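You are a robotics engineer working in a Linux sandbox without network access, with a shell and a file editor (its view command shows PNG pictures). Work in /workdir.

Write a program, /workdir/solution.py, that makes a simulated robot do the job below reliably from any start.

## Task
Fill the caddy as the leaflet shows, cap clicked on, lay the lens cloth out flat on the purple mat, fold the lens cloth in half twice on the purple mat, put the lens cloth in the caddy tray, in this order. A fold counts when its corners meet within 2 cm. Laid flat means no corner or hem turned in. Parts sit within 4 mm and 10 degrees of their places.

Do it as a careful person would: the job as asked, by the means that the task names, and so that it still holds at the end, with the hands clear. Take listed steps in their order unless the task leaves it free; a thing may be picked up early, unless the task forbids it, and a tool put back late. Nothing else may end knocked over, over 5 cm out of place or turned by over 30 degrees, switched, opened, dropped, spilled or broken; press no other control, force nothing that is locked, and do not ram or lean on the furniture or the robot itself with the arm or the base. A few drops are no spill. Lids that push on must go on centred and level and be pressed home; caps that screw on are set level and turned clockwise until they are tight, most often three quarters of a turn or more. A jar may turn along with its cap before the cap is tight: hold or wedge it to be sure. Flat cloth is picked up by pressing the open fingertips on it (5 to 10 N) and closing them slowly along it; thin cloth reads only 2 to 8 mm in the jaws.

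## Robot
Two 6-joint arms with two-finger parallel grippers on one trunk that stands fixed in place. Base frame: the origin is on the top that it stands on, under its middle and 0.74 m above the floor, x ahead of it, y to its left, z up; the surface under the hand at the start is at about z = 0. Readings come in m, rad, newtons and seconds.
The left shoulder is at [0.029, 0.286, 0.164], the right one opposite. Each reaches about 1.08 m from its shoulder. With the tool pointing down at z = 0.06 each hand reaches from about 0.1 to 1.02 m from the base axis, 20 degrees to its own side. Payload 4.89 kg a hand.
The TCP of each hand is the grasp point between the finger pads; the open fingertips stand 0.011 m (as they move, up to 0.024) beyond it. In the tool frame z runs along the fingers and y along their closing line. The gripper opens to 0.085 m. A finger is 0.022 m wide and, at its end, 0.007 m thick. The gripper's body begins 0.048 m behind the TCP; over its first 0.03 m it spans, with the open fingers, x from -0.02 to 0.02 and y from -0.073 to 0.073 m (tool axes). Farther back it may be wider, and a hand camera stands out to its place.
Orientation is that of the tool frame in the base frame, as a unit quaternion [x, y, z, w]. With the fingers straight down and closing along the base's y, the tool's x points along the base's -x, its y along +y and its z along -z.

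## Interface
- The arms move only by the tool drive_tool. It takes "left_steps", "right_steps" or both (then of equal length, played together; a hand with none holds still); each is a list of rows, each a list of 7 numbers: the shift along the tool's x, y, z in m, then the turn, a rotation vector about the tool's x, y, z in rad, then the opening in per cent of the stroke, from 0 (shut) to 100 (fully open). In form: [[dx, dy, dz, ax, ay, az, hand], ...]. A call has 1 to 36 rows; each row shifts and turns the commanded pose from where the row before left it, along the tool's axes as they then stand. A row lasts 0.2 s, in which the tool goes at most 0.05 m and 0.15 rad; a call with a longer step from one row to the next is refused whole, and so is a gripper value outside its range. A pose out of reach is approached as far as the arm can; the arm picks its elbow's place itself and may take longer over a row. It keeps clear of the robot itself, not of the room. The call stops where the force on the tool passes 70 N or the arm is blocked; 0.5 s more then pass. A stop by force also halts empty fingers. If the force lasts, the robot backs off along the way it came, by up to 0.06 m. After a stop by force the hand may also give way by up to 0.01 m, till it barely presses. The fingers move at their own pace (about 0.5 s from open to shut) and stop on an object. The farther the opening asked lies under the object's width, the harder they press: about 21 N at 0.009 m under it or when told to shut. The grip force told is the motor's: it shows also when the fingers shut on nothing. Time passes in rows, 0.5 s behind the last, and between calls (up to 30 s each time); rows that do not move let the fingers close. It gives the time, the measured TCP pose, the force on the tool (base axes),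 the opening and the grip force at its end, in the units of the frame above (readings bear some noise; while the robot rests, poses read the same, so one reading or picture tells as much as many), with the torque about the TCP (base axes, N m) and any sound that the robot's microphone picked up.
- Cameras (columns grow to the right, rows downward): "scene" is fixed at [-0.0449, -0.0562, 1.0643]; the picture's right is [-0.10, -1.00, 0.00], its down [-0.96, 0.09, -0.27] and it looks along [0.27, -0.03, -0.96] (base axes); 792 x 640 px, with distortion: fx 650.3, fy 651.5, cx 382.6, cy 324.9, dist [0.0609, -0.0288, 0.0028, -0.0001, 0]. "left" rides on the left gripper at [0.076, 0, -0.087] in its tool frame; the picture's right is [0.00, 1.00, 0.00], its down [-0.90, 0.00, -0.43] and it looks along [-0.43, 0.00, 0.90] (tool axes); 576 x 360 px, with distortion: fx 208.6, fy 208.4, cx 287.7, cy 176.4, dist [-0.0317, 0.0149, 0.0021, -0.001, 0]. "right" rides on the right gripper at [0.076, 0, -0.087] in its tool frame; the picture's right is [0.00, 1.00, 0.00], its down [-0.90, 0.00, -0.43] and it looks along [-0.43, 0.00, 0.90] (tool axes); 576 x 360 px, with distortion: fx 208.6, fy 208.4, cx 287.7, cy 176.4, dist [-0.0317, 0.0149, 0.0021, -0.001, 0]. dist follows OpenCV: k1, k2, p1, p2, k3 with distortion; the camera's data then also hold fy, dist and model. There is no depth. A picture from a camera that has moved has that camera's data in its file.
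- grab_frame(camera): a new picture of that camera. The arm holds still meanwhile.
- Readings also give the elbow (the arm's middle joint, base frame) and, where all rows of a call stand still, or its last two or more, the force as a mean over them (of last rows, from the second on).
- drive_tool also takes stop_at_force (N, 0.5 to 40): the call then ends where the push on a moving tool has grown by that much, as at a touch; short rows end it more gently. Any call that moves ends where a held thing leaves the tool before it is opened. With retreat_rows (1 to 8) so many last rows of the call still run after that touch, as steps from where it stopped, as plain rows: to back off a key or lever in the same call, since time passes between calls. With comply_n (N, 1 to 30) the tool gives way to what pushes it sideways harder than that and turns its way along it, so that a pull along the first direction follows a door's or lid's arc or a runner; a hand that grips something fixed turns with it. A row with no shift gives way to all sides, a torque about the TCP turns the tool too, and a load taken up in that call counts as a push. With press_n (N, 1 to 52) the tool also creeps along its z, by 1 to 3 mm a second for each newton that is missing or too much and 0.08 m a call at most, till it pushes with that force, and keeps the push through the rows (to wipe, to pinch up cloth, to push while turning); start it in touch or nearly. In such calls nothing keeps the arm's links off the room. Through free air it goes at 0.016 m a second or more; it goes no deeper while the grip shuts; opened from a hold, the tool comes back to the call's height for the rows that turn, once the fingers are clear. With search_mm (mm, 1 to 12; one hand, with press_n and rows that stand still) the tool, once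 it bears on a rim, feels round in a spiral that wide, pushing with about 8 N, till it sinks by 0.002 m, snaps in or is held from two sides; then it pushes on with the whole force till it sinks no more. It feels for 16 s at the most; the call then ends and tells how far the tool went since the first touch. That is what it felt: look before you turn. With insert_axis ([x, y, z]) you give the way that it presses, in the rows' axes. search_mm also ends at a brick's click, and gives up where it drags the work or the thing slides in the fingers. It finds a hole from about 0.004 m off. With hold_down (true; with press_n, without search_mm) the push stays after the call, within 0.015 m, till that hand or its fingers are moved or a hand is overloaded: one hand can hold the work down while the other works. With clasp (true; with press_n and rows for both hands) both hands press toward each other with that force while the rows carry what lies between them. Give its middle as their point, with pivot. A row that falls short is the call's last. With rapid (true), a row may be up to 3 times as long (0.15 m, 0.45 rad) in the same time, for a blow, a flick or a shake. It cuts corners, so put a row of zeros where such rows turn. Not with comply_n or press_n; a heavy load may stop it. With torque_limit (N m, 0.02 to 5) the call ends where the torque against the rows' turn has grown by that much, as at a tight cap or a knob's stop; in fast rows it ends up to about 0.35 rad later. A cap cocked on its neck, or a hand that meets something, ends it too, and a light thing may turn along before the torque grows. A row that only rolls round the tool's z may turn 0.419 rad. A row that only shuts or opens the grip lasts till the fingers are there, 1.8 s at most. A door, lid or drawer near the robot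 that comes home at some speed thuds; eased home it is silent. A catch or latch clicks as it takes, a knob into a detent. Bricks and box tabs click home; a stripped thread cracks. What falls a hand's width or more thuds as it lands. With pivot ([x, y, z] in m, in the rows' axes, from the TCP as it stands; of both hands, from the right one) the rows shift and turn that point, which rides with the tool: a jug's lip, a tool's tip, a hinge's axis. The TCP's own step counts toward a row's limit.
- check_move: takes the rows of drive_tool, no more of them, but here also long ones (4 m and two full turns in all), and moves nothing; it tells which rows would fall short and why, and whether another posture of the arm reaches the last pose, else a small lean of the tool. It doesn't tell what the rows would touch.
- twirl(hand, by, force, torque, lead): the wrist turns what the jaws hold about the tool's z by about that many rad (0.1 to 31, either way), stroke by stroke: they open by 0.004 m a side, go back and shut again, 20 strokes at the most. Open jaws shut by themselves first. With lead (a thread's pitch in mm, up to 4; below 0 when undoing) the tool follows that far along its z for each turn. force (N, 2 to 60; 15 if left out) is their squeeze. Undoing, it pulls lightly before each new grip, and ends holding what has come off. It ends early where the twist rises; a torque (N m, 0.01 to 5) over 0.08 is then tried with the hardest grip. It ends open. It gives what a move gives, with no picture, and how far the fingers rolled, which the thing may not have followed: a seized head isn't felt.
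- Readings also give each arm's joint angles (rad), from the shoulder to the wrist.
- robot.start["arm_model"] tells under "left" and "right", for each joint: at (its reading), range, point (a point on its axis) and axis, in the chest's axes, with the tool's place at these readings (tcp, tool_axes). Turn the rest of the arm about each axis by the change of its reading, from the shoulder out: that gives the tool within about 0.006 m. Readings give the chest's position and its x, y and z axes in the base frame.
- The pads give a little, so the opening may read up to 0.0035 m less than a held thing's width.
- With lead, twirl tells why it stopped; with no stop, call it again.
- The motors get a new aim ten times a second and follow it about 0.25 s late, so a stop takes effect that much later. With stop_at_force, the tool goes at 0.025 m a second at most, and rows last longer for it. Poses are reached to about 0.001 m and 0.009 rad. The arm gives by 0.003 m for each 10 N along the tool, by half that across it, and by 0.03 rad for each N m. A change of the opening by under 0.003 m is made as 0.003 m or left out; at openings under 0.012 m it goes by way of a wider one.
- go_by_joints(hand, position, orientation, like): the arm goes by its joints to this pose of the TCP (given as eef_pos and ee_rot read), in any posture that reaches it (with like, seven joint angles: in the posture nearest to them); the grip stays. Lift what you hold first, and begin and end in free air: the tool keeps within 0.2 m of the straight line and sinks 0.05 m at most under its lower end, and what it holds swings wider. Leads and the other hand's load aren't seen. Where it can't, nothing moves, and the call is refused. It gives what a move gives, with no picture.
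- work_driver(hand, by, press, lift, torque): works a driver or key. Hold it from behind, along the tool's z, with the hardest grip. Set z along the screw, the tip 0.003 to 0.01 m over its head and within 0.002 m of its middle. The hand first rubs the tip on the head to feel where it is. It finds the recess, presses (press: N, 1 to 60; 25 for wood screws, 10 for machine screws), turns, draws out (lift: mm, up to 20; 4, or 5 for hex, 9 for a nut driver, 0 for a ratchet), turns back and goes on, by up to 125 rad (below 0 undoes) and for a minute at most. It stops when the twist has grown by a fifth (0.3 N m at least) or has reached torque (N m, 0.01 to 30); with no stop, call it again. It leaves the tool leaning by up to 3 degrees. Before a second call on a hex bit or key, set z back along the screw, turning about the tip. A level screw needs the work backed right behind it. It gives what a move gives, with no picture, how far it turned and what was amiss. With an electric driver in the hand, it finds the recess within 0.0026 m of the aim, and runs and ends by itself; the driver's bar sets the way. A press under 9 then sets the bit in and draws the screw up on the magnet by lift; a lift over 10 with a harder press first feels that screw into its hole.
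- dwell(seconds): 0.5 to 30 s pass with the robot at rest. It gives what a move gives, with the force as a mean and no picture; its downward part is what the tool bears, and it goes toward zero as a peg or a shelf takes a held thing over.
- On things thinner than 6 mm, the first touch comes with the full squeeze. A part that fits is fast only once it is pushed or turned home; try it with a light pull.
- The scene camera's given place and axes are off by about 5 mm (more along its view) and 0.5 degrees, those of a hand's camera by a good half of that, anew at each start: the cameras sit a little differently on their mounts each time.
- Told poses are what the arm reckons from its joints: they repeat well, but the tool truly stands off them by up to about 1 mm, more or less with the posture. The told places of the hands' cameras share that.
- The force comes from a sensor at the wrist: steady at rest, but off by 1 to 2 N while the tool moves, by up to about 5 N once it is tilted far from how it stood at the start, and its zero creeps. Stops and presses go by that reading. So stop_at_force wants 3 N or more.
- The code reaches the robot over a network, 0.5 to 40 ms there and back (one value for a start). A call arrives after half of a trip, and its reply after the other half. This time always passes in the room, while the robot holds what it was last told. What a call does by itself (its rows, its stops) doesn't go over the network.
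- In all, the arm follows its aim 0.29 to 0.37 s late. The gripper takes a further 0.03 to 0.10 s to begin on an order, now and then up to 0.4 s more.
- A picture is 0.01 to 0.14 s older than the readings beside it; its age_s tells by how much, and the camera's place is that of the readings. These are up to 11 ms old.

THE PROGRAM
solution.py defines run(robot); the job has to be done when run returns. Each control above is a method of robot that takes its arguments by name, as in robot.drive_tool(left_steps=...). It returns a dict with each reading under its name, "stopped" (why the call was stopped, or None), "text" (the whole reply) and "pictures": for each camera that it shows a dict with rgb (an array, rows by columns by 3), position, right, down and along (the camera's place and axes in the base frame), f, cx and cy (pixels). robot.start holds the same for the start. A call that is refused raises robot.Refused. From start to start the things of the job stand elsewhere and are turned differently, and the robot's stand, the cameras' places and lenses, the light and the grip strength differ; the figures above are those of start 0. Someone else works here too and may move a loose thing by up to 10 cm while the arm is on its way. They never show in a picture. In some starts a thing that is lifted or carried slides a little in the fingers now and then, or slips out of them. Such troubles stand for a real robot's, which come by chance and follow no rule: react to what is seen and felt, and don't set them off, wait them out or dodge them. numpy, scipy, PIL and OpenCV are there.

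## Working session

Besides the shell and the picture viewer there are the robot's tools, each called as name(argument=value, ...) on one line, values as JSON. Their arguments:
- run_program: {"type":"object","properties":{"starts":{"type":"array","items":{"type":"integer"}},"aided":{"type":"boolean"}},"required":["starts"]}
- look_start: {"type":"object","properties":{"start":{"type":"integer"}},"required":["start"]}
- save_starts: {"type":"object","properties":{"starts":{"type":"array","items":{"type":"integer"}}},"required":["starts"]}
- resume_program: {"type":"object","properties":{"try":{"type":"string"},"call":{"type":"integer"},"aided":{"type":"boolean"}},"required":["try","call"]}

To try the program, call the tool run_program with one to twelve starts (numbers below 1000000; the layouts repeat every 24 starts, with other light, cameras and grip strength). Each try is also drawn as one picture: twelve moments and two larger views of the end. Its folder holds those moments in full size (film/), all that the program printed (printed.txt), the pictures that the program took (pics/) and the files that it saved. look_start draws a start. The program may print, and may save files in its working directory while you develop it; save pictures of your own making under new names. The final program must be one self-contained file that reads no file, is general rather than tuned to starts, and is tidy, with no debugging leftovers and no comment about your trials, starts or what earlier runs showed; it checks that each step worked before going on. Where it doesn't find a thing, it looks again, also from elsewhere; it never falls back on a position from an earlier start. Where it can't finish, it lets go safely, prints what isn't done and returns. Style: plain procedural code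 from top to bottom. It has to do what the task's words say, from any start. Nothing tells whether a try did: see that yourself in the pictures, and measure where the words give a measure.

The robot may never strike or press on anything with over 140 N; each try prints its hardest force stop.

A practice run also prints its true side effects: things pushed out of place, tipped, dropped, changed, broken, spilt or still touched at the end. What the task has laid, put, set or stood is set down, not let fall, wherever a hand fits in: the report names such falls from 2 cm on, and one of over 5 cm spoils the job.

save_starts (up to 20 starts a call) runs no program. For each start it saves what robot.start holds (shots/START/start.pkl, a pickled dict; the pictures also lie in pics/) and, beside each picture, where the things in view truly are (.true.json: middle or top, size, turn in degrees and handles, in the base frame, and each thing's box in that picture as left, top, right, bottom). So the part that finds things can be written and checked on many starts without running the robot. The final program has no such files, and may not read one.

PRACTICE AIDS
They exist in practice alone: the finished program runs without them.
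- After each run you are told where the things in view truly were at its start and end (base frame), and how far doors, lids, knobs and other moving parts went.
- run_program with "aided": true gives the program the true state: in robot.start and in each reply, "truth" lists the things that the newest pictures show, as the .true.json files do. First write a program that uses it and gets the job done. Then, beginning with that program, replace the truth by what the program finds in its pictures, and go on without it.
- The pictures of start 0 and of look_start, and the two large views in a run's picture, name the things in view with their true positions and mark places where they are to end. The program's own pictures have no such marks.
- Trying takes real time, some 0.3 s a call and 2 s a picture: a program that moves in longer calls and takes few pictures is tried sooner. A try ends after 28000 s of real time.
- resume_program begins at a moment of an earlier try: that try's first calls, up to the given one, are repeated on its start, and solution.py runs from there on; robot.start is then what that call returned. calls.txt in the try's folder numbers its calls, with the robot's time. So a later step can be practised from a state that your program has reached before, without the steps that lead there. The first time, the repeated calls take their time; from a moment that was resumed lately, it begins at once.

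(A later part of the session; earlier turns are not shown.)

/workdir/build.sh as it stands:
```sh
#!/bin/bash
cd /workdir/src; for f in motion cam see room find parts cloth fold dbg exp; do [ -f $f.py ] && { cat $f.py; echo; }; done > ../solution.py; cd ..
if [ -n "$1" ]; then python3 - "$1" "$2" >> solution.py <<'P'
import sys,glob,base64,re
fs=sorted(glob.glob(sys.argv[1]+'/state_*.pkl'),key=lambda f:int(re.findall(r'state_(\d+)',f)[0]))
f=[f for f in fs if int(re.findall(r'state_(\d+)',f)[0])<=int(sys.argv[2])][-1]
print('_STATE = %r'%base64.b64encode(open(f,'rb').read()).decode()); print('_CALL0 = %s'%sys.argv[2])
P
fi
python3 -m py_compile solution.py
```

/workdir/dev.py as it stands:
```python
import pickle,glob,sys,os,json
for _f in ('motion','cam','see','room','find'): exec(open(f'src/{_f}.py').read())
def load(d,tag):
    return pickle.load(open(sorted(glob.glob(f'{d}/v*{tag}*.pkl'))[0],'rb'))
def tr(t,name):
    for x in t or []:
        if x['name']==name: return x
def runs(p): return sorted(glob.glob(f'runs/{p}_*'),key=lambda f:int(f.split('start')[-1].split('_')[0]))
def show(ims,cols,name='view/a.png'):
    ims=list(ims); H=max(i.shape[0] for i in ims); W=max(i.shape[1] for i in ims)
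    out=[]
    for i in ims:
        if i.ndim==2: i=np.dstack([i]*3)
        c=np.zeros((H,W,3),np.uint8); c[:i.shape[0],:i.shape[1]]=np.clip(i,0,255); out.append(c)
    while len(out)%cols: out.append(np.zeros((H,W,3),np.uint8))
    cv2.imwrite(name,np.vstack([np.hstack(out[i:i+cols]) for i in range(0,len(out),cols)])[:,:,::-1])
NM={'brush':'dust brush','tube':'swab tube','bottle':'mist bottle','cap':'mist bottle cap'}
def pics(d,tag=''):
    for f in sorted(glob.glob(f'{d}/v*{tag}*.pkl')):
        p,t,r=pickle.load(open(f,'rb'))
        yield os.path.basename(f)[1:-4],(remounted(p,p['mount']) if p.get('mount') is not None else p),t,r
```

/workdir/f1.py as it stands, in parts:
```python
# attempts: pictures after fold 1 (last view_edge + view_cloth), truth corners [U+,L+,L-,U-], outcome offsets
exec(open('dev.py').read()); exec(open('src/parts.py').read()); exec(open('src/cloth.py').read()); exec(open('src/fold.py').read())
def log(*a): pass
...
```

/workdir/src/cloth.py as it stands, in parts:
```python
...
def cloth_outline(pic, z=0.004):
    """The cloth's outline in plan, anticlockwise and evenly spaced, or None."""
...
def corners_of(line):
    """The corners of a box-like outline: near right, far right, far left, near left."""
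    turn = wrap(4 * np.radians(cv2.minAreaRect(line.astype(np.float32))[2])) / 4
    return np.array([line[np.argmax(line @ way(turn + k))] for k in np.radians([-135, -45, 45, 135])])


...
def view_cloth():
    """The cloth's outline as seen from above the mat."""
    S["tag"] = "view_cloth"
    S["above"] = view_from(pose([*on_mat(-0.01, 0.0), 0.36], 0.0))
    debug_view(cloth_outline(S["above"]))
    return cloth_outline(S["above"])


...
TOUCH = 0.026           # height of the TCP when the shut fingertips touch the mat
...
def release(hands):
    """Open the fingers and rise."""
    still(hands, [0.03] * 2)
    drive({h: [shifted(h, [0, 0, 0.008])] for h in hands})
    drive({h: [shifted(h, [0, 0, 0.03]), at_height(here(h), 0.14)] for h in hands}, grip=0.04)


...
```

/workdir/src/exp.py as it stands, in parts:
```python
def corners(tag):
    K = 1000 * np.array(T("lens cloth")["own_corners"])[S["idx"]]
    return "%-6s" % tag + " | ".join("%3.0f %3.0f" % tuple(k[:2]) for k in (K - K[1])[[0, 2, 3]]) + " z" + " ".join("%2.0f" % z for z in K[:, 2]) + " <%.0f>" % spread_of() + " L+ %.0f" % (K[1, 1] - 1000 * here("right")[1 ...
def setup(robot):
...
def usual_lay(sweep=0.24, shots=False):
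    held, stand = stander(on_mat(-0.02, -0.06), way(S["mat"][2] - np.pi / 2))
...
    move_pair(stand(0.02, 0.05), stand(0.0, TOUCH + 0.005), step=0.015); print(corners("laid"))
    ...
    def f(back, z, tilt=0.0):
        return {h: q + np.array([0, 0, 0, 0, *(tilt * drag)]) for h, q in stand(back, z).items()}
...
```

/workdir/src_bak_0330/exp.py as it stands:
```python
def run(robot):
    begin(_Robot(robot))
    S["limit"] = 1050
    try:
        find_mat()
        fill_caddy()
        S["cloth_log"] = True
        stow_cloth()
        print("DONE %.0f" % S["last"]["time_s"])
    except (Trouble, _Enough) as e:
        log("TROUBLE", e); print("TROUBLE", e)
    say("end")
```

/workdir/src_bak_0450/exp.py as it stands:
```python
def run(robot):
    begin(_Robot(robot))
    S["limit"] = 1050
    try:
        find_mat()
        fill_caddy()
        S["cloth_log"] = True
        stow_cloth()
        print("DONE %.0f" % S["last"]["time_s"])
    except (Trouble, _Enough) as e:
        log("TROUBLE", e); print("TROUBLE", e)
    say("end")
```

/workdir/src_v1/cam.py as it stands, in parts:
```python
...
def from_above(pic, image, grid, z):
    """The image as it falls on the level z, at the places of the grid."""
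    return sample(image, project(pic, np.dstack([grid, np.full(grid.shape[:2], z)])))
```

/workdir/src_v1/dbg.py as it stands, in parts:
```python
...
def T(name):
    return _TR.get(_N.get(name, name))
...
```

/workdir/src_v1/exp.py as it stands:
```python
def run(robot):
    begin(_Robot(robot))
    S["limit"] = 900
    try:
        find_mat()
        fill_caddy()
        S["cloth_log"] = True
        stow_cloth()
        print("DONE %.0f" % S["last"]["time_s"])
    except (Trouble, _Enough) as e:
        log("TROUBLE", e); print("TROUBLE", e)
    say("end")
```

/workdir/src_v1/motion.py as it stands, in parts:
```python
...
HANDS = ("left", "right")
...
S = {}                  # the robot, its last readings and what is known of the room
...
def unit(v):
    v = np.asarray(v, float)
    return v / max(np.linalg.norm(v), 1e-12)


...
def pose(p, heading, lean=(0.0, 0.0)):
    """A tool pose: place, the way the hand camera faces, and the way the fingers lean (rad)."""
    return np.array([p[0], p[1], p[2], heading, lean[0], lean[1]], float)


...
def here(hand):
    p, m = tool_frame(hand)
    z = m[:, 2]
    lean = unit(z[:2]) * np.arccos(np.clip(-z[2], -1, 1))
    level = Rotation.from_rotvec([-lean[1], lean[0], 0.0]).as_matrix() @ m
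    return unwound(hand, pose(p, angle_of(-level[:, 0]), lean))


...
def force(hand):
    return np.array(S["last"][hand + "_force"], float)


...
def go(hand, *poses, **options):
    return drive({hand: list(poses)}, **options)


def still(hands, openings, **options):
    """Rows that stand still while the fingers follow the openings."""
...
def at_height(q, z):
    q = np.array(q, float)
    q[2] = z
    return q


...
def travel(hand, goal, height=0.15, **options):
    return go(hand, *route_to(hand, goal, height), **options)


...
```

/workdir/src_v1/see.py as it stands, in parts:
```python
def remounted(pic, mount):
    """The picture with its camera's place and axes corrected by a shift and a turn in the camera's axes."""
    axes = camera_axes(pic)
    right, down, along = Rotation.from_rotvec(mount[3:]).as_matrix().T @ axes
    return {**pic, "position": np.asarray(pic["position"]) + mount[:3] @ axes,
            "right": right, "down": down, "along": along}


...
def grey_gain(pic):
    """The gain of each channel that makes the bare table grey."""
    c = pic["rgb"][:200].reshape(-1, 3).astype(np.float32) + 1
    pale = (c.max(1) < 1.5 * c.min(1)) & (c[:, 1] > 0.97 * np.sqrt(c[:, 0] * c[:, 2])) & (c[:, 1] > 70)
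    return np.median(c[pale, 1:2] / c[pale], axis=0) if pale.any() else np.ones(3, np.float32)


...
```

View /workdir/view/a.png

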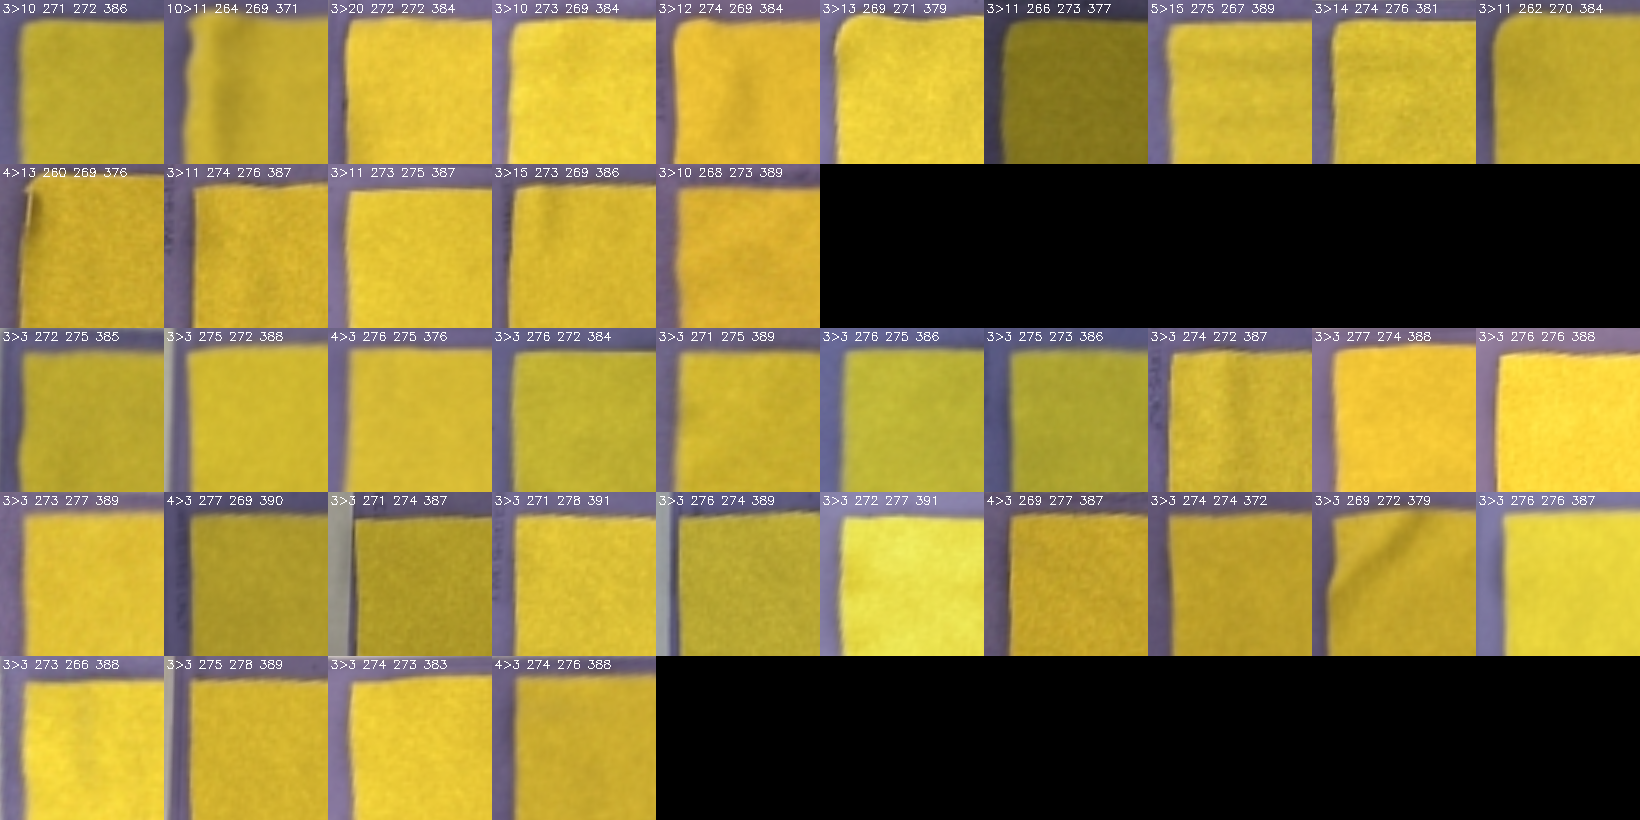

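```bash
cd /workdir; cat > hk7.py <<'E'
from dev import *
out=pickle.load(open('/tmp/lc.pkl','rb'))
def soft(p):
    r,g,b=cv2.split(p['rgb'].astype(np.float32))
    return (r+g)/2-b
def roundness(p,c,a,b,img=None,dbg=False):
    img=soft(p) if img is None else img
    s=np.arange(-0.014,0.04,0.0005)
    for it in range(2):
        g=c+s[:,None,None]*a+s[None,:,None]*b
        m=from_above(p,img,g,0.004)
        hi=np.median(m[(s>0.012)&(s<0.025)][:,(s>0.012)&(s<0.025)])
        lo=np.median(np.r_[m[s<-0.009][:,s<0.02].ravel(),m[s<0.02][:,s<-0.009].ravel()])
        m=np.clip((m-lo)/(hi-lo),-.1,1.1)
        sel=(s>0.011)&(s<0.03); w=(s>-0.009)&(s<0.009)
        # edge positions
        def cross(v):
            i=np.argmax((v>0.5)&(s>-0.011)); return s[i]-0.0005*(v[i]-0.5)/max(v[i]-v[i-1],1e-6)
        ea=np.array([cross(v) for v in m[sel]]); eb=np.array([cross(v) for v in m.T[sel]])
        pa,pb=np.polyfit(s[sel],ea,1),np.polyfit(s[sel],eb,1)
        # b-coord = pa(u); a-coord = pb(v)
        uv=np.linalg.solve([[-pa[0],1],[1,-pb[0]]],[pa[1],pb[1]])
        c=c+uv[0]*a+uv[1]*b; a,b=unit(a+pa[0]*b),unit(b+pb[0]*a)
    g=c+s[:,None,None]*a+s[None,:,None]*b
    m=(from_above(p,img,g,0.004)-lo)/(hi-lo)
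    d=cross(np.diag(m))*np.linalg.norm(a+b)
    pa=m[sel].mean(0); pb=m.T[sel].mean(0)
    model=np.clip(pb,0,1.1)[:,None]*np.clip(pa,0,1.1)[None,:]
    w=(s>-0.005)&(s<0.009)
    deficit=(model-m)[w][:,w].sum()*0.25
    dm=cross(np.diag(model))*np.linalg.norm(a+b)
    return 1000*d,1000*(d-dm),deficit,np.degrees(np.arccos(a@b))
if __name__=='__main__':
    R=[]
    for o in out:
        p,t,r=pickle.load(open(o['above'],'rb')); p=remounted(p,p['mount'])
        F=o['flat']/1000; k=o['k']; c=F[k,:2]; a,b=unit(F[(k+1)%4,:2]-c),unit(F[k-1,:2]-c)
        R.append((o['z'],o['flat'][k,2],*roundness(p,c-0.003*(a+b),a,b),o['id']))
    for r in sorted(R,key=lambda r:-r[3]): print('%3d %3d  %5.1f %5.1f %6.1f %5.0f %s'%r)
E
python3 hk7.py
```

```text
 12   3    6.4   4.4   37.1    82 051_81
 13   3    6.1   4.4   37.1    90 066_100
  5   3    6.2   4.3   38.3    96 066_90
 11   3    6.1   4.3   38.8    93 066_98
 14   3    4.8   3.2   35.1    88 066_94
 10   3    4.7   2.8   25.6    88 039_56
 15   5    4.7   2.7   21.9    84 066_90
 11   3    4.5   2.7   26.9    94 066_101
  3  17    4.7   2.6   24.9    90 066_93
 11  10    4.7   2.5   18.4    87 039_69
  4   3    4.1   2.4   38.5    84 066_92
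  7   3    4.0   2.4   20.1    89 051_82
  3  13    4.6   2.4   19.3    81 069_114
  7   5    4.2   2.4   20.8    91 039_70
  9  11    3.8   2.2   15.9   115 039_69
  7   3    4.0   2.2   28.3    83 039_70
 10   3    3.9   2.1   19.8    95 039_88
  3  17    3.8   2.1   20.1    81 066_98
  7   3    3.9   2.0   18.4    86 051_87
  4   3    4.1   2.0   17.0    83 039_76
 15   3    3.7   2.0   17.2    91 069_110
  5   3    4.0   2.0   16.4    86 039_57
  3   3    3.6   1.9   18.9    88 051_81
  4   3    3.8   1.8   17.3    88 069_113
  7   3    3.4   1.8   15.1    92 069_103
  3   8    3.9   1.8   16.3    80 069_109
  3  12    3.8   1.8   15.8    88 039_79
  9   5    3.7   1.7   14.8    91 039_69
  5   3    3.6   1.6   15.7    91 069_108
 20   3    3.2   1.6   15.1    96 039_74
  4   5    3.6   1.5   14.3    88 069_114
  8   3    3.4   1.5   14.2    90 051_80
  6   3    3.4   1.4   12.7    87 066_93
  9   3    3.4   1.4   12.9    91 066_93
  3   8    3.3   1.3   11.2    79 066_102
 11   3    3.1   1.2    8.4    88 069_104
  6   3    2.6   1.2   22.1    90 066_96
  6   3    2.6   1.2   10.2    92 051_89
  3  14    2.8   1.2   22.7    86 039_74
 13   4    3.2   1.1   -0.1    97 069_104
  3   3    2.9   1.1   10.7    92 039_70
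  3   4    3.0   1.1    9.2    86 051_87
  7   3    2.7   1.0    6.5    89 066_94
  3  17    2.5   1.0   28.0    97 039_74
  4   3    2.9   1.0    9.7    91 069_106
  3   5    2.7   0.9    6.8    89 039_74
  6   3    2.8   0.9   10.0    93 039_57
  3   5    2.5   0.9    8.2    88 051_82
  3   5    2.7   0.9    7.7    88 066_101
  3   6    2.6   0.9    6.5    88 066_91
  3   7    2.4   0.8    6.5    92 069_103
  3   3    2.8   0.8    8.1    91 039_72
  3   4    2.5   0.8    6.1    88 069_104
  3   7    2.7   0.8    7.3    91 069_106
 11   3    2.4   0.8    8.7    94 069_110
  8   3    2.7   0.8    7.7    84 039_68
  3   5    2.6   0.8    7.2    91 066_92
  3   3    2.4   0.8    8.1    93 051_82
  8   3    2.4   0.8    2.3    98 051_82
  3  10    2.5   0.8   16.0    91 039_71
  5   3    2.7   0.7    8.6    93 051_84
  3   3    2.3   0.7    7.4    94 051_78
  3   8    2.7   0.7    5.9    85 051_75
  3   3    2.5   0.7    4.3    86 066_100
  3   3    2.4   0.7   19.1    90 039_61
  3   3    2.5   0.6    7.6    86 069_105
  3   3    2.8   0.6    6.5    88 039_71
 10   3    2.6   0.6    3.8    88 069_112
  3   5    2.5   0.6    4.9    93 039_69
  4   3    2.6   0.5    5.8    88 069_107
  4   5    2.3   0.5    6.6    90 069_108
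  7   3    1.9   0.5   13.7    94 066_100
  6   3    2.3   0.5    5.4    91 069_105
  4   4    2.2   0.5    4.5    92 039_68
  3   9    2.3   0.4    1.9    88 066_95
  3   8    2.1   0.4    2.0    86 066_96
  9   3    2.1   0.4    3.8    90 066_102
  3   3    1.9   0.3    2.0    93 066_99
  3   7    1.9   0.2    2.6    88 066_100
  3   8    2.1   0.2    2.3    90 051_75
  3   3    2.1   0.2    2.2    92 039_72
  3   5    2.1   0.1    1.6    95 069_106
  3   4    1.9   0.1    3.3    92 039_69
  7   3    2.1   0.0   -0.1    91 051_75
  7   3    2.1   0.0   -3.4    96 039_71
  3   3    2.0   0.0   -0.4    92 051_85
  3   8    2.0  -0.0   -3.3    90 051_80
  3   6    1.9  -0.0    3.9    89 039_71
  5   3    1.7  -0.0   -4.5    94 051_87
  3  11    2.0  -0.0   -0.2    91 051_84
  3   3    1.3  -0.0    4.7    90 051_89
  3   5    1.7  -0.0   -0.3    98 051_86
  3   3    1.3  -0.1    7.8    94 066_96
  3   3    1.5  -0.1   -3.0    98 069_110
  4   3    1.6  -0.1   -0.5    92 066_99
  3   5    1.7  -0.1   -0.3    91 069_105
  3   3    1.4  -0.1    7.0    90 069_110
  3   5    1.5  -0.2    0.4    91 066_101
  3   5    1.5  -0.3   -1.3    90 066_95
  4   6    1.7  -0.3   -2.6    92 069_114
  3   9    1.5  -0.3   -8.8    90 039_70
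  7   3    1.7  -0.4   -3.8    95 039_69
  3   6    1.3  -0.4   -1.1    94 051_87
  3   3    1.5  -0.4   -4.3    93 069_107
  7   6    1.5  -0.4   -3.8    91 039_61
  3   4    1.1  -0.5    1.5    93 069_113
  4   3    1.3  -0.5   -7.5    94 069_106
  3   7    1.3  -0.6   -6.6    89 039_76
  4   3    1.3  -0.6  -11.5    96 039_79
  7  10    1.2  -0.6   -7.6    95 069_112
  5   5    1.1  -0.7   -6.5    91 066_91
  3   3    1.1  -0.7   -8.9   104 069_105
  6   5    0.9  -0.7   -8.6    96 069_104
  3   3    1.1  -0.8   -7.4    93 039_56
  3  11    0.9  -0.8   -8.3    93 066_101
  3   5    1.0  -0.8   -6.2    96 039_88
  3   9    1.4  -0.8  -12.3    93 051_85
  3  14    0.9  -0.9  -10.6    95 051_77
  3   3    1.0  -0.9   -6.6    97 069_109
  4   3    0.7  -1.0   -8.5   100 069_111
  8   8    0.7  -1.0  -27.6    98 051_77
  3   7    0.3  -1.2  -10.4    92 066_96
  5   6    0.6  -1.3  -10.7    92 069_114
  3   9    0.3  -1.3  -19.4   100 069_111
  3   7    0.7  -1.3  -13.0    92 051_75
  3  10   -0.0  -1.7  -14.6    98 051_78
  5   5   -0.3  -1.9  -18.1   100 051_86
  4   7    0.1  -1.9  -25.8    98 066_93
```

```bash
cd /workdir; cat folds.py; cat folds3.py; ls runs/071_start115*/ ; ls runs/071_start115*/pics | tail -50 | tr '\n' ' '; tail -60 runs/071_start115*/calls.txt | cut -c1-100 | grep -n grab
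```

```text
# folds.py PREFIXES: per fold attempt, corner offsets after fold 1 and fold 2
import sys,glob,re,numpy as np
def C(l): return np.array([[int(v) for v in c.split()] for c in l.split(' C ')[1].split(' open')[0].split(', ')])
def attempts(d):
    out=[]; cur=None; lack=None
    for l in open(d+'/log.txt'):
        if l.startswith('   area') and float(l.split()[1])>0.9: lack=l.split(None,1)[1].strip()
        if l.startswith('[strip]') and ' C ' in l: cur={'one':C(l),'lack':lack}
        if l.startswith('[quarter]') and cur: cur['two']=C(l); out.append(cur)
        if l.startswith('[tray]') and out: out[-1]['tray']=C(l)
    for a in out:
        K=a['one']; o=np.argsort(K[:,1])
        a['idx']=[*o[2:][np.argsort(K[o[2:],0])],*o[:2][np.argsort(K[o[:2],0])][::-1]]
    return out
sp=lambda K,n:max(np.linalg.norm((a-b)[:n]) for a in K for b in K)
if __name__=='__main__':
  for p in sys.argv[1].split(','):
    for d in sorted(glob.glob(f'runs/{p}_*'),key=lambda f:int(f.split('start')[-1].split('_')[0])):
        for a in attempts(d):
            U,L,l,u=a['one'][a['idx']]; f=lambda v:'%3d %3d'%tuple(v[:2])
            K=a['two'][a['idx']]
            print(d[5:8],d.split('start')[-1],'| U+',f(U-L),'z%2d U-'%U[2],f(u-l),'z%2d'%u[2],'L %d | rel L+: U+'%np.linalg.norm(L-l),f(K[0]-K[1]),'L-',f(K[2]-K[1]),'U-',f(K[3]-K[1]),'z',*['%2d'%z for z in K[:,2]],'| %2.0f/%2.0f'%(sp(K,2),sp(K,3)),'T %2.0f/%2.0f'%(sp(a['tray'],2),sp(a['tray'],3)) if 'tray' in a else '',a['lack'].replace('lacks ','').replace('blunt ','').replace(', ',' ') if len(sys.argv)>2 else '')
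import sys,glob,numpy as np
from folds import C,sp
for p in sys.argv[1].split(','):
  for d in sorted(glob.glob(f'runs/{p}_*'),key=lambda f:int(f.split('start')[-1].split('_')[0])):
    idx=None; row=''; last=''
    for l in open(d+'/log.txt'):
        tag=l[1:l.find(']')] if l.startswith('[') else ''
        if ' C ' not in l: continue
        if tag=='hang1' and last!='laid1':
            if row: print(row)
            row='%s %s %s f1'%(p,d.split('start')[-1],l.split()[1])
        if tag in('laid1','strip'):
            K=C(l); o=np.argsort(K[:,1]); idx=[*o[2:][np.argsort(K[o[2:],0])],*o[:2][np.argsort(K[o[:2],0])][::-1]]; K=K[idx]
            if tag=='laid1': row+=' [z%s  %3d %3d %3d %3d]'%(' '.join('%2d'%z for z in K[:,2]),*(K[0]-K[1])[:2],*(K[3]-K[2])[:2])
            else: sk=' strip[z%s  %3d %3d %3d %3d]'%(' '.join('%2d'%z for z in K[:,2]),*(K[0]-K[1])[:2],*(K[3]-K[2])[:2])
        if tag=='hang2' and last=='held': row+=sk+'\n       '
        if tag in ('laid2','quarter','tray'):
            K=C(l)[idx]; row+=' |%s '%tag[0]+' '.join('%3d'%v for v in (K-K[1])[[0,2,3],:2].ravel())+' <%2.0f>'%sp(K,2)
        last=tag
    if row: print(row)
calls.txt
film
film.png
pics
printed.txt
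solution.py
083_right.json 083_right.png 088_right.json 088_right.png 092_right.json 092_right.png 106_right.json 106_right.png 109_right.json 109_right.png 112_right.json 112_right.png 134_right.json 134_right.png 154_right.json 154_right.png 177_right.json 177_right.png 202_right.json 202_right.png 220_right.json 220_right.png 238_right.json 238_right.png 248_right.json 248_right.png 258_right.json 258_right.png 267_right.json 267_right.png 276_right.json 276_right.png 286_right.json 286_right.png 288_right.json 288_right.png 305_right.json 305_right.png 316_right.json 316_right.png 318_right.json 318_right.png 335_right.json 335_right.png 338_right.json 338_right.png 341_right.json 341_right.png 359_left.json 359_left.png 9:263 480.6 s grab_frame
19:273 501.4 s grab_frame
21:275 508.0 s grab_frame
37:291 538.6 s grab_frame
39:293 545.5 s grab_frame
42:296 554.4 s grab_frame
59:313 601.1 s grab_frame
```

```bash
cd /workdir; cat runs/071_start115*/pics/276_right.json; echo; cat > hk8.py <<'E'
from hk7 import *
from folds import C,sp
exec(open('src/cloth.py').read())
def outline(p):
    # centre of the cloth below the camera
    S['mat']=np.array([p['position'][0]+0.086,p['position'][1],0.0])
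    return cloth_outline(p)
def four(p):
    line=outline(p); c=corners_of(line)
    return line,[roundness(p,c[k],unit(c[(k+1)%4]-c[k]),unit(c[k-1]-c[k])) for k in range(4)]
def crop(p,c,k,lab):
    a,b=unit(c[(k+1)%4]-c[k]),unit(c[k-1]-c[k])
    s=np.arange(-0.012,0.05,0.0005); g=c[k]+s[:,None,None]*a+s[None,:,None]*b
    im=from_above(p,p['rgb'],g,0.004); cv2.putText(im,lab,(2,12),0,.4,(255,255,255)); return im
def loadpic(f):
    j=json.load(open(f[:-4]+'.json')); j=j.get('camera',j); p={k:(np.array(v) if isinstance(v,list) else v) for k,v in j.items()}
    p['rgb']=cv2.imread(f)[:,:,::-1].copy(); p['gain']=grey_gain(p).astype(np.float32); return p
if __name__=='__main__':
  ims=[]
  for d in runs(sys.argv[1]):
    P=[loadpic(f) for f in sorted(glob.glob(d+'/pics/*_right.png'),key=lambda f:int(os.path.basename(f).split('_')[0]))]
    for i,p in enumerate(P):
        if i and abs(P[i-1]['position'][2]-0.447)<0.005 and 0.19<p['position'][2]<0.215 and p['along'][0]>0.8:
            line,r=four(P[i-1]); c=corners_of(line); _,r2=four(p) if 0 else (0,0)
            print(d.split('start')[-1],i,len(P),' '.join('%5.1f'%x[1] for x in r),'|',' '.join('%5.1f'%x[2] for x in r))
            last=(P[i-1],c,r)
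    ims+=[crop(last[0],last[1],k,'%s %d %.1f'%(d.split('start')[-1],k,last[2][k][1])) for k in range(4)]
  show(ims,12)
E
python3 hk8.py 071
```

```text
{"position": [0.2432, -0.0381, 0.447], "right": [-0.0028, 1.0, -0.0024], "down": [0.9016, 0.0035, 0.4324], "along": [0.4324, -0.001, -0.9016], "f": 208.6, "cx": 287.7, "cy": 176.4, "fy": 208.4, "dist": [-0.0317, 0.0149, 0.0021, -0.001, 0], "model": "radial", "age_s": 0.127}
115 37 44   1.1  -2.3   3.5   0.9 |   9.6 -16.3  34.1   7.1
116 33 41  -0.3  -0.5  -1.7   0.9 |  -2.4  -3.4 -17.4   8.5
117 64 105   0.8  -0.3  -0.2   0.1 |   8.4  -2.0  -1.5   0.7
117 91 105  -1.0   1.9  -1.0   1.9 |  -9.5  17.0 -10.0  17.7
117 97 105   2.2  -0.6   0.3  -0.5 |  20.2  -3.3   6.6  -5.9
118 36 43   1.7  -1.0  -0.4  -0.3 |  21.8 -10.1  -0.5   4.1
119 54 63   1.2   0.1   2.1   2.8 |   9.7   1.7  26.3  25.9
120 33 41   0.7  -0.5  -1.2   0.5 |   6.7  -5.3  -9.3   6.4
122 67 75  -0.2  -1.7  -2.2   0.1 |  -2.0 -23.3 -18.8   0.8
123 41 50   0.8   1.7   0.7   0.5 |   8.0  10.4   5.4   5.3
124 33 41   4.4   0.0   0.1  -0.4 |  37.0   0.1   2.9  -2.6
125 33 63   1.4   1.2  -0.0   0.8 |  12.2  10.5  -0.6   8.9
125 36 63   0.6   0.1  -0.5  -0.0 |  10.3   1.8  -5.1   1.5
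125 56 63   0.9  -2.3  -0.4   2.1 |  28.6 -23.3  -3.0  21.3
```

View /workdir/view/a.png

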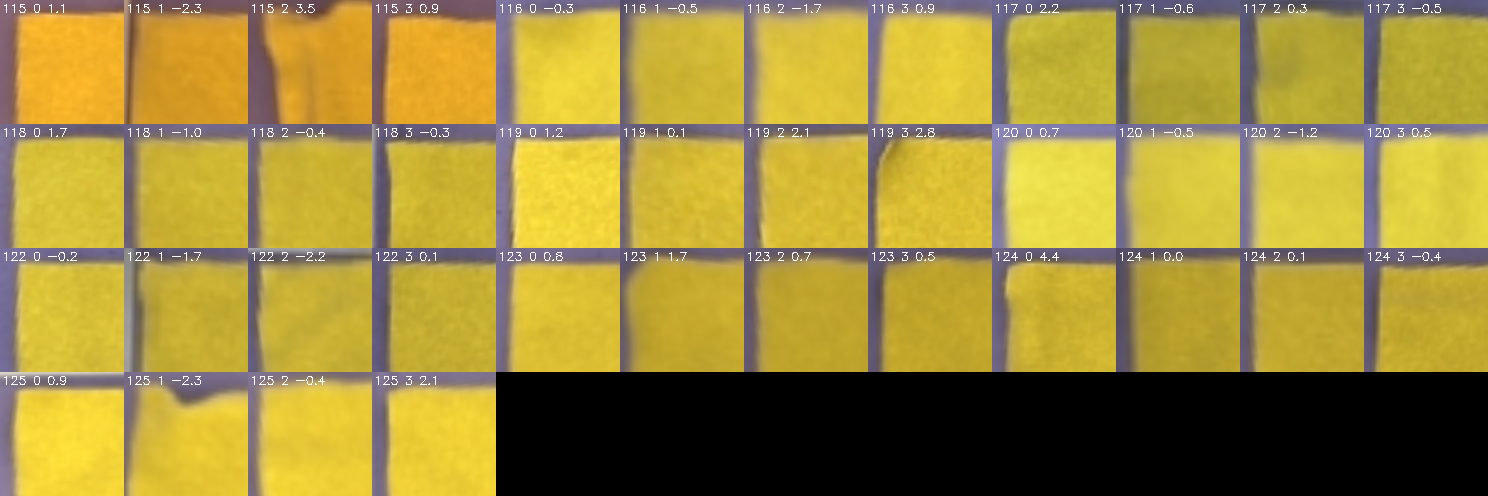

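```bash
cd /workdir; cat exp_base.py; cat src/dbg.py; sed -n 60,258p src/motion.py
```

```text
def corners(tag):
    K = 1000 * np.array(T("lens cloth")["own_corners"])[S["idx"]]
    return "%-6s" % tag + " | ".join("%3.0f %3.0f" % tuple(k[:2]) for k in (K - K[1])[[0, 2, 3]]) + " z" + " ".join("%2.0f" % z for z in K[:, 2]) + " <%.0f>" % spread_of() + " L+ %.0f" % (K[1, 1] - 1000 * here("right")[1])
def setup(robot):
    begin(_Robot(robot)); S["cloth_log"] = True
    S["grip"] = {h: 0.0 for h in HANDS}
    if T("lens cloth") is None: still(HANDS, [0.0])
    S["mat"] = np.array([0.38, -0.09, 0.0, 0.336, 0.36] if S["last"]["time_s"] > 540 else [0.33, -0.04, 0.0, 0.336, 0.36]); S["caddy"] = np.array([*on_mat(-0.03, -0.292), 0.0])
    S["done"] = list(PARTS)
    K = np.array(T("lens cloth")["own_corners"]); o = np.argsort(K[:, 1])
    S["idx"] = [*o[2:][np.argsort(K[o[2:], 0])], *o[:2][np.argsort(K[o[:2], 0])][::-1]]
    print(corners("held"), "w %.1f %.1f" % (1000 * width("left"), 1000 * width("right")))
def stander(crease, drag):
    held = {h: here(h) for h in HANDS}
    a, b = (q[:2] for q in held.values())
    turn = wrap(2 * (angle_of(across(drag)) - angle_of(a - b))) / 2
    spin = np.array([0, 0, turn])
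    def stand(back, z):
        return {h: pose([*(crease - back * drag + placed(spin, q[:2] - (a + b) / 2)), z], q[3] + turn, placed(spin, q[4:])) for h, q in held.items()}
    return held, stand
def usual_lay(sweep=0.24, shots=False):
    held, stand = stander(on_mat(-0.02, -0.06), way(S["mat"][2] - np.pi / 2))
    move_pair({h: at_height(q, 0.17) for h, q in held.items()}, stand(sweep, 0.17), step=0.02, hold=2); print(corners("hang")); shots and snap("left", "hang")
    move_pair(stand(sweep - 0.03, 0.15), stand(sweep - 0.1, 0.13), step=0.03, hold=2); print(corners("a")); shots and snap("left", "a")
    move_pair(stand(sweep - 0.15, 0.11), step=0.015, hold=2); print(corners("b")); shots and snap("left", "b")
    move_pair(stand(0.02, 0.05), stand(0.0, TOUCH + 0.005), step=0.015); print(corners("laid"))
def take():
    line = view_cloth()
    c = corners_of(line)
    edge, far = crossing(line, (c[0] + c[1]) / 2, (c[2] + c[3]) / 2)
    inward = unit(far - edge)
    crease = (edge, inward, angle_of(-across(inward)))
    print(scoop("right", crease), corners("scoop"), "w %.1f" % (1000 * width("right")))
    return crease
def tilted(stand, drag):
    def f(back, z, tilt=0.0):
        return {h: q + np.array([0, 0, 0, 0, *(tilt * drag)]) for h, q in stand(back, z).items()}
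    return f
import time as _time, pickle as _pickle
_T0 = _time.time()
_N = {'brush': 'dust brush', 'tube': 'swab tube', 'bottle': 'mist bottle', 'cap': 'mist bottle cap'}
_TR = {}
def log(*a):
    with open("log.txt", "a") as f: print(*a, file=f)
def T(name):
    return _TR.get(_N.get(name, name))
def keep(p, cam, tag, truth=None):
    S["n"] = S.get("n", 0) + 1
    _pickle.dump(({**p, "gain": S["gain"].get(cam, np.ones(3, np.float32)), "mount": S["mount"].get(cam)}, truth, {k: v for k, v in S["last"].items() if k not in ("pictures", "truth", "text", "arm_model")}), open("v%03d_%s_%s.pkl" % (S["n"], cam, tag or ""), "wb"))
def snap(cam, tag=None):
    S["tag"] = tag
    return look(cam) if cam != "scene" else S["robot"].grab_frame(camera=cam)["pictures"][cam]
class _Robot:
    def __init__(self, robot):
        self.r = robot; self.start = robot.start; self.Refused = robot.Refused; self.calls = 0
        for t in robot.start.get("truth", []): _TR[t["name"]] = t
    def __getattr__(self, name):
        def call(**k):
            r = getattr(self.r, name)(**k); self.calls += 1
            for t in r.get("truth", []): _TR[t["name"]] = t
            if name == "grab_frame":
                p = r["pictures"][k["camera"]]
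                if k["camera"] not in S["gain"] and k["camera"] != "scene": S["gain"][k["camera"]] = grey_gain(p)
                keep(p, k["camera"], S.pop("tag", None) or __import__("sys")._getframe(3).f_code.co_name, r.get("truth"))
            elif name == "check_move":
                if "fall short" in r["text"]: log("  check:", r["text"][:150].replace("\n", " "))
            else:
                snd = [l for l in r["text"].split("\n") if "sound" in l.lower() or "heard" in l.lower()]
                if snd or (r.get("stopped") and "stop_at_force" not in k): log("  #%d t=%.0f STOP" % (self.calls, r["time_s"]), str(r.get("stopped"))[:160], snd)
            return r
        return call
def restore():
    S.update(_pickle.loads(__import__("base64").b64decode(_STATE))); S["robot"].calls = _CALL0
    S["grip"] = {h: STROKE if width(h) > 0.08 else (0.0 if width(h) < 0.012 else width(h)) for h in HANDS}
def say(tag, r=None):
    _pickle.dump({k: v for k, v in S.items() if k not in ("robot", "last", "views", "n", "cloth", "grip")}, open("state_%d.pkl" % S["robot"].calls, "wb"))
    c = T("lens cloth") if S.get("cloth_log") else None
    f = lambda v: " ".join("%.0f" % (1000 * x) for x in v)
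    log("[%s] #%d t=%.0f/%.0f" % (tag, S["robot"].calls, S["last"]["time_s"], _time.time() - _T0), " | ".join("%s %s h%.1f w%.1f" % (h[0], f(here(h)[:3]), here(h)[3], 1000 * width(h)) for h in HANDS if abs(here(h)[1]) < 0.85), ((r or {}).get("stopped") or "")[:70],
        ("C " + ", ".join(f(k) for k in c["own_corners"]) + " open %.2f top %.0f" % (c["lies_open"], 1000 * c["top_z"])) if c else "")
def debug_part(name, old, place):
    t = T(name)
    if t is None or place is None: return log("part", name, old, place)
    h = [k for k in HANDS if abs(here(k)[1]) < 0.85][0]
    u = way(here(h)[3]); e = place[:2] - t["centre"][:2]
    log("part", name, "survey err", np.round(1000 * (old[:2] - t["centre"][:2]), 1), "close err along %.1f across %.1f" % (1000 * e @ u, 1000 * e @ across(u)), "yaw %.1f" % (np.degrees(place[2]) - t["yaw"]) if name == "brush" else "")


class _Enough(Exception): pass
def debug_view(line):
    say("view")
    if line is not None:
        c = corners_of(line); log("   area %.3f" % (area_of(line) / FLAT_AREA), "lacks", [int(round(1000 * v)) for v in lacks_of(c)], "blunt", [int(1000 * bluntness(line, k)) for k in c])
def debug_time():
    if S["last"]["time_s"] > S.get("limit", 1e9): raise _Enough()
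def spread_of():
    c = np.array(T("lens cloth")["own_corners"])[:, :2]
    return 1000 * max(dist(a, b) for a in c for b in c)

def axes_of(q):
    tilt = Rotation.from_rotvec([q[5], -q[4], 0.0])
    return (tilt * Rotation.from_rotvec([0.0, 0.0, q[3]])).as_matrix() @ DOWN


def arm_bearing(hand, p):
    d = np.asarray(p[:2]) - S["base"][hand]
    return angle_of(d) + SIDE[hand] * np.arcsin(min(1.0, ARM_OFFSET / np.linalg.norm(d)))


def unwound(hand, q):
    """The same pose, its heading within the half turn either side of the arm's bearing."""
    q = np.array(q, float)
    bearing = arm_bearing(hand, q[:3] - 0.242 * axes_of(q)[:, 2])
    q[3] = bearing + wrap(q[3] - bearing)
    return q


def roll_of(hand, q):
    return wrap(q[3] - arm_bearing(hand, q[:3] - 0.242 * axes_of(q)[:, 2]))


def wrist_points(hand, q):
    """Points along the hand and the links of its wrist."""
    along = axes_of(q)[:, 2]
    centre = q[:3] - 0.242 * along
    normal = at(across(way(arm_bearing(hand, centre))), 0.0)
    knuckle = centre + 0.1 * unit(np.cross(normal, along))
    chain = [q[:3] - 0.06 * along, centre, knuckle, knuckle + 0.127 * SIDE[hand] * normal]
    return np.vstack([np.linspace(a, b, 8) for a, b in zip(chain, chain[1:])])


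def wrist_gap(goals):
    left, right = (wrist_points(h, goals[h]) for h in HANDS)
    return np.linalg.norm(left[:, None] - right, axis=-1).min()


# ---------------------------------------------------------------- readings and moves

def note(reply):
    S["last"] = {**S.get("last", {}), **reply}
    S["snapped"] = S.get("snapped", False) or "snap" in reply["text"].partition("heard:")[2]
    return reply


def tool_frame(hand):
    r = S["last"]
    return np.array(r[hand + "_eef_pos"]), Rotation.from_quat(r[hand + "_ee_rot"]).as_matrix()


def here(hand):
    p, m = tool_frame(hand)
    z = m[:, 2]
    lean = unit(z[:2]) * np.arccos(np.clip(-z[2], -1, 1))
    level = Rotation.from_rotvec([-lean[1], lean[0], 0.0]).as_matrix() @ m
    return unwound(hand, pose(p, angle_of(-level[:, 0]), lean))


def width(hand):
    return S["last"][hand + "_gripper_width"]


def force(hand):
    return np.array(S["last"][hand + "_force"], float)


def rows_between(hand, poses, openings):
    p, m = tool_frame(hand)
    rows = []
    for q, opening in zip(poses, openings):
        n = axes_of(q)
        turn = Rotation.from_matrix(m.T @ n).as_rotvec()
        grip = float(np.clip(100 * opening / STROKE, 0, 100))
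        rows.append([float(v) for v in (*(m.T @ (q[:3] - p)), *turn, grip)])
        p, m = q[:3], n
    return rows


def leg_rows(a, b, step):
    turn = np.hypot(b[3] - a[3], dist(a[4:], b[4:]))
    return max(1, int(np.ceil(max(dist(a[:3], b[:3]) / step, turn / min(0.14, step * 6)))))


def drive(routes, step=0.045, grip=None, hold=0, **options):
    """Lead the hands along their lists of poses, leg by leg together, and then stand for some rows."""
    tracks = {h: [here(h)] for h in routes}
    for leg in zip(*routes.values()):
        goals = {h: unwound(h, q) for h, q in zip(routes, leg)}
        n = max(leg_rows(tracks[h][-1], goals[h], step) for h in routes)
        for h in routes:
            tracks[h] += list(np.linspace(tracks[h][-1], goals[h], n + 1)[1:])
    tracks = {h: t[1:] + [t[-1]] * hold for h, t in tracks.items()}
    for h in routes:
        if grip is not None:
            S["grip"][h] = grip[h] if isinstance(grip, dict) else grip
    total = len(next(iter(tracks.values())))
    reply = None
    for i in range(0, total, 36):
        steps = {h + "_steps": rows_between(h, t[i:i + 36], [S["grip"][h]] * 36) for h, t in tracks.items()}
        reply = note(S["robot"].drive_tool(**steps, **options))
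        if reply["stopped"]:
            break
    return reply


def go(hand, *poses, **options):
    return drive({hand: list(poses)}, **options)


def still(hands, openings, **options):
    """Rows that stand still while the fingers follow the openings."""
    steps = {}
    for h in hands:
        own = openings[h] if isinstance(openings, dict) else openings
        steps[h + "_steps"] = [[0.0] * 6 + [float(np.clip(100 * o / STROKE, 0, 100))] for o in own]
        S["grip"][h] = own[-1]
    return note(S["robot"].drive_tool(**steps, **options))


def shifted(hand, d):
    q = here(hand)
    q[:3] += d
    return q


def at_height(q, z):
    q = np.array(q, float)
    q[2] = z
    return q


def shortfall(routes):
    """What the robot says against these routes, or an empty text."""
    steps = {}
    for h, poses in routes.items():
        track = [here(h)]
        for q in poses:
            track += list(np.linspace(track[-1], unwound(h, q), 1 + min(3, 36 // len(poses)))[1:])
        steps[h + "_steps"] = rows_between(h, track[1:], [S["grip"][h]] * 36)
    text = S["robot"].check_move(**steps)["text"]
    return text if "fall short" in text else ""


def begin(robot):
    S.clear()
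    S["robot"] = robot
    note(robot.start)
    S["base"] = {h: np.array([0.06, 0.42 * SIDE[h]]) for h in HANDS}
    S["mount"] = {h: np.zeros(6) for h in HANDS}
    S["gain"], S["parts"], S["feet"], S["done"], S["missed"] = {}, {}, {}, [], []
    S["grip"] = {h: STROKE for h in HANDS}


def detour(hand, a, b):
    """Poses from a to b that pass in front of the pole and round the arm's own base."""
    a, b = unwound(hand, a), unwound(hand, b)
    for middle, radius in ((S["base"][hand], 0.3), (np.zeros(2), 0.12)):
        run = b[:2] - a[:2]
        t = (middle - a[:2]) @ run / max(run @ run, 1e-9)
        if 0.1 < t < 0.9 and dist(a[:2] + t * run, middle) < radius - 0.01 and np.linalg.norm(run) > 0.1:
            bearings = [angle_of(q[:2] - middle) for q in (a, b)]
            via = (a + b) / 2
            via[:2] = middle + way(np.mean(bearings)) * np.clip(np.mean([dist(q[:2], middle) for q in (a, b)]), radius + 0.04, 0.42)
            via[3] += wrap((roll_of(hand, a) + roll_of(hand, b)) / 2 - roll_of(hand, via))
            return detour(hand, a, via) + detour(hand, via, b)
    return [b]


def route_to(hand, goal, height):
    """Up to the height, across, and down to the goal."""
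    start = here(hand)
    first, last = at_height(start, max(start[2], height)), at_height(goal, max(goal[2], height))
    if dist(start[:2], goal[:2]) < 0.01:
        return [last, goal] if abs(wrap(start[3] - goal[3])) > 0.1 else [goal]
    return [first] * bool(first[2] > start[2] + 0.01) + detour(hand, first, last) + [goal] * bool(last[2] > goal[2])


def travel(hand, goal, height=0.15, **options):
    return go(hand, *route_to(hand, goal, height), **options)


def park(hand):
    """Swing the arm out to its own side, as far as there is room, to leave the table to the other one."""
    goal = pose([-0.1, 0.92 * SIDE[hand], 0.42], 2.1 * SIDE[hand])
    if "mat" not in S or SIDE[hand] * (goal[1] - S["mat"][1]) > 1.05:
        goal = pose([0.48, 0.45 * SIDE[hand], 0.42], 0.2 * SIDE[hand])
    if dist(here(hand)[:3], goal[:3]) > 0.02:
        travel(hand, goal, 0.3, step=0.049)


def in_reach(hand, xy):
    base = S["base"][hand]
    run = np.asarray(xy[:2]) - base
    past_pole = np.clip(-base @ run / (run @ run), 0, 1)
    return (0.29 < np.linalg.norm(run) < 0.87 and dist(xy[:2], S["base"][OTHER[hand]]) > 0.15
            and np.linalg.norm(base + past_pole * run) > 0.045)
```

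```bash
cd /workdir; cat exp_base.py > src/exp.py; cat >> src/exp.py <<'E'
def probe(xy):
    q = pose([*xy, TOUCH], 0.0)
    go("right", at_height(here("right"), TOUCH + 0.024), at_height(q, TOUCH + 0.024), at_height(q, TOUCH + 0.012), grip=0.0, hold=2)
    f0 = force("right")[2]; out = []
    for n in (3, 3, 8):
        still(["right"], [0.0] * 7, press_n=n)
        out.append("%5.1f/%4.1f" % (1000 * (here("right")[2] - TOUCH), force("right")[2]))
    return "f0 %.1f " % f0 + " ".join(out)
def run(robot):
    setup(robot); usual_lay(); release(HANDS)
    line = view_cloth(); print(corners("rest")); line = cloth_outline(S["above"], 0.007)
    corner = corners_of(line)[2]
    print("rel corner", np.round(1000 * (np.array(T("lens cloth")["own_corners"])[S["idx"], :2] - corner)).tolist())
    travel("right", pose([*corner, 0.1], 0.0), grip=0.0)
    for a, b in ((80, 80), (60, 60), (45, 45), (32, 32), (22, 22), (12, 12), (15, 35), (35, 15), (15, 70), (70, 15)):
        print(a, b, probe(corner - np.array([a, b]) / 1000), corners(""))
    view_cloth(); print(corners("end"))
E
./build.sh
```

```text
(no output)
```

resume_program(try="071_start123", call=301, aided=true)

```text
start 123: the program ran to its end; ended at 668 s after 52 calls; force stops 0; side effects: none; picture: runs/080_start123/film.png
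truly, at the start (base frame, m): dust brush middle [0.438, 0.175, 0.007], turned -121.0 degrees; swab tube middle [0.224, 0.145, 0.036], turned 155.0 degrees; mist bottle middle [0.3, 0.14, 0.05], turned 97.0 degrees; mist bottle cap middle [0.162, 0.276, 0.013], turned -120.0 degrees; lens cloth middle [0.086, 0.16, 0.017], its own corners [[0.177, 0.115, 0.001], [0.164, 0.2, 0.015], [0.027, 0.153, 0.001], [0.049, 0.06, 0.001]], 26% lying open; purple mat top [0.38, -0.09, 0.002], turned -90.0 degrees; caddy tray top [0.322, -0.382, 0.004], turned -90.0 degrees; leaflet middle [0.645, -0.45, 0.133], turned -90.0 degrees; cleaning caddy middle [0.35, -0.382, 0.01], turned -90.0 degrees; thumb nut middle [0.485, 0.39, 0.009], turned -90.0 degrees; top pad middle [0.42, 0.365, 0.006], turned -90.0 degrees; thumb nut middle [0.485, 0.442, 0.009], turned -90.0 degrees
truly, at the end (base frame, m): dust brush middle [0.446, -0.386, 0.022], turned -91.0 degrees; swab tube middle [0.446, -0.459, 0.04], turned 124.0 degrees; mist bottle middle [0.448, -0.31, 0.054], turned 40.0 degrees; mist bottle cap middle [0.448, -0.31, 0.094], turned 154.0 degrees; lens cloth middle [0.351, -0.084, 0.008], its own corners [[0.427, -0.026, 0.003], [0.397, -0.04, 0.005], [0.415, -0.018, 0.014], [0.42, -0.018, 0.012]], 27% lying open; purple mat top [0.38, -0.09, 0.002], turned -90.0 degrees; caddy tray top [0.325, -0.383, 0.004], turned -91.0 degrees; top pad middle [0.42, 0.365, 0.006], turned -90.0 degrees; thumb nut middle [0.485, 0.39, 0.009], turned -90.0 degrees; thumb nut middle [0.485, 0.442, 0.009], turned -90.0 degrees; pressure plate middle [0.295, 0.38, 0.02], turned -90.0 degrees; thumb nut middle [0.485, 0.494, 0.009], turned -90.0 degrees; new screen middle [0.42, 0.508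, 0.01], turned -90.0 degrees; thumb nut middle [0.485, 0.546, 0.009], turned -90.0 degrees; leaflet middle [0.637, 0.58, 0.133], turned -90.0 degrees; press base middle [0.3, 0.58, 0.035], turned -90.0 degrees
held   -8   2 |   0 -243 | -12 -238 z13 12  3  5 <245> L+ 119 w 2.0 2.4
hang   -8   1 |   0 -38 | -23 -27 z23 22 19 24 <40> L+ 19
a      -8   3 |  -1 -10 | -23 -24 z10 10  3 10 <33> L+ 66
b      -8   2 |  -1  -9 | -23 -22 z12 12  3 11 <32> L+ 90
laid   -8   2 |   7   0 | -21 -14 z16 15  3  5 <31> L+ 121
rest   -6   1 |   6  -1 | -22 -14 z15 14  3  6 <31> L+ 62
rel corner [[-10.0, 6.0], [-4.0, 5.0], [2.0, 4.0], [-26.0, -9.0]]
80 80 f0 0.4   5.8/ 0.6   3.1/ 3.4   2.7/ 8.9        -6   1 |   6  -1 | -22 -14 z15 14  3  6 <31> L+ 85
60 60 f0 0.1   3.4/ 1.1   2.9/ 3.2   2.4/ 6.6        -6   0 |   6  -1 | -22 -14 z16 15  3  6 <31> L+ 65
45 45 f0 0.4   3.8/ 1.0   3.3/ 3.2   2.9/ 8.1        -6   0 |   6   0 | -22 -13 z16 15  3  5 <31> L+ 49
32 32 f0 0.7   4.2/ 1.9   3.9/ 2.9   3.1/ 8.2        -7  -1 |   7   2 | -21 -11 z22 18  3  4 <31> L+ 35
22 22 f0 0.4   4.9/ 1.4   4.2/ 2.7   3.7/ 6.9        -7  -1 |   6   0 | -22 -13 z16 13  3  3 <31> L+ 26
12 12 f0 0.2   4.2/ 3.1   4.2/ 2.8   3.4/ 8.6        -6  -1 |   6  -1 | -22 -14 z12 11  3  3 <31> L+ 18
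15 35 f0 0.6   4.1/ 2.3   3.9/ 2.9   3.4/ 8.1        -5   1 |   7   1 | -21 -12 z17 16  3  4 <31> L+ 38
35 15 f0 0.4   4.4/ 2.6   4.2/ 3.1   3.8/ 7.9        -6  -1 |   7  -1 | -21 -14 z14 14  3  3 <31> L+ 20
15 70 f0 0.7   4.1/ 2.1   3.8/ 3.1   3.4/ 8.9        -5  -1 |   6  -1 | -22 -14 z15 14  3  5 <31> L+ 76
70 15 f0 0.2   4.3/ 2.3   4.1/ 3.3   3.3/ 8.3        -4  -1 |   7  -1 | -21 -14 z16 15  3  5 <31> L+ 20
end    -5   0 |   7  -8 | -23 -22 z14 12  3  5 <33> L+ 71
```

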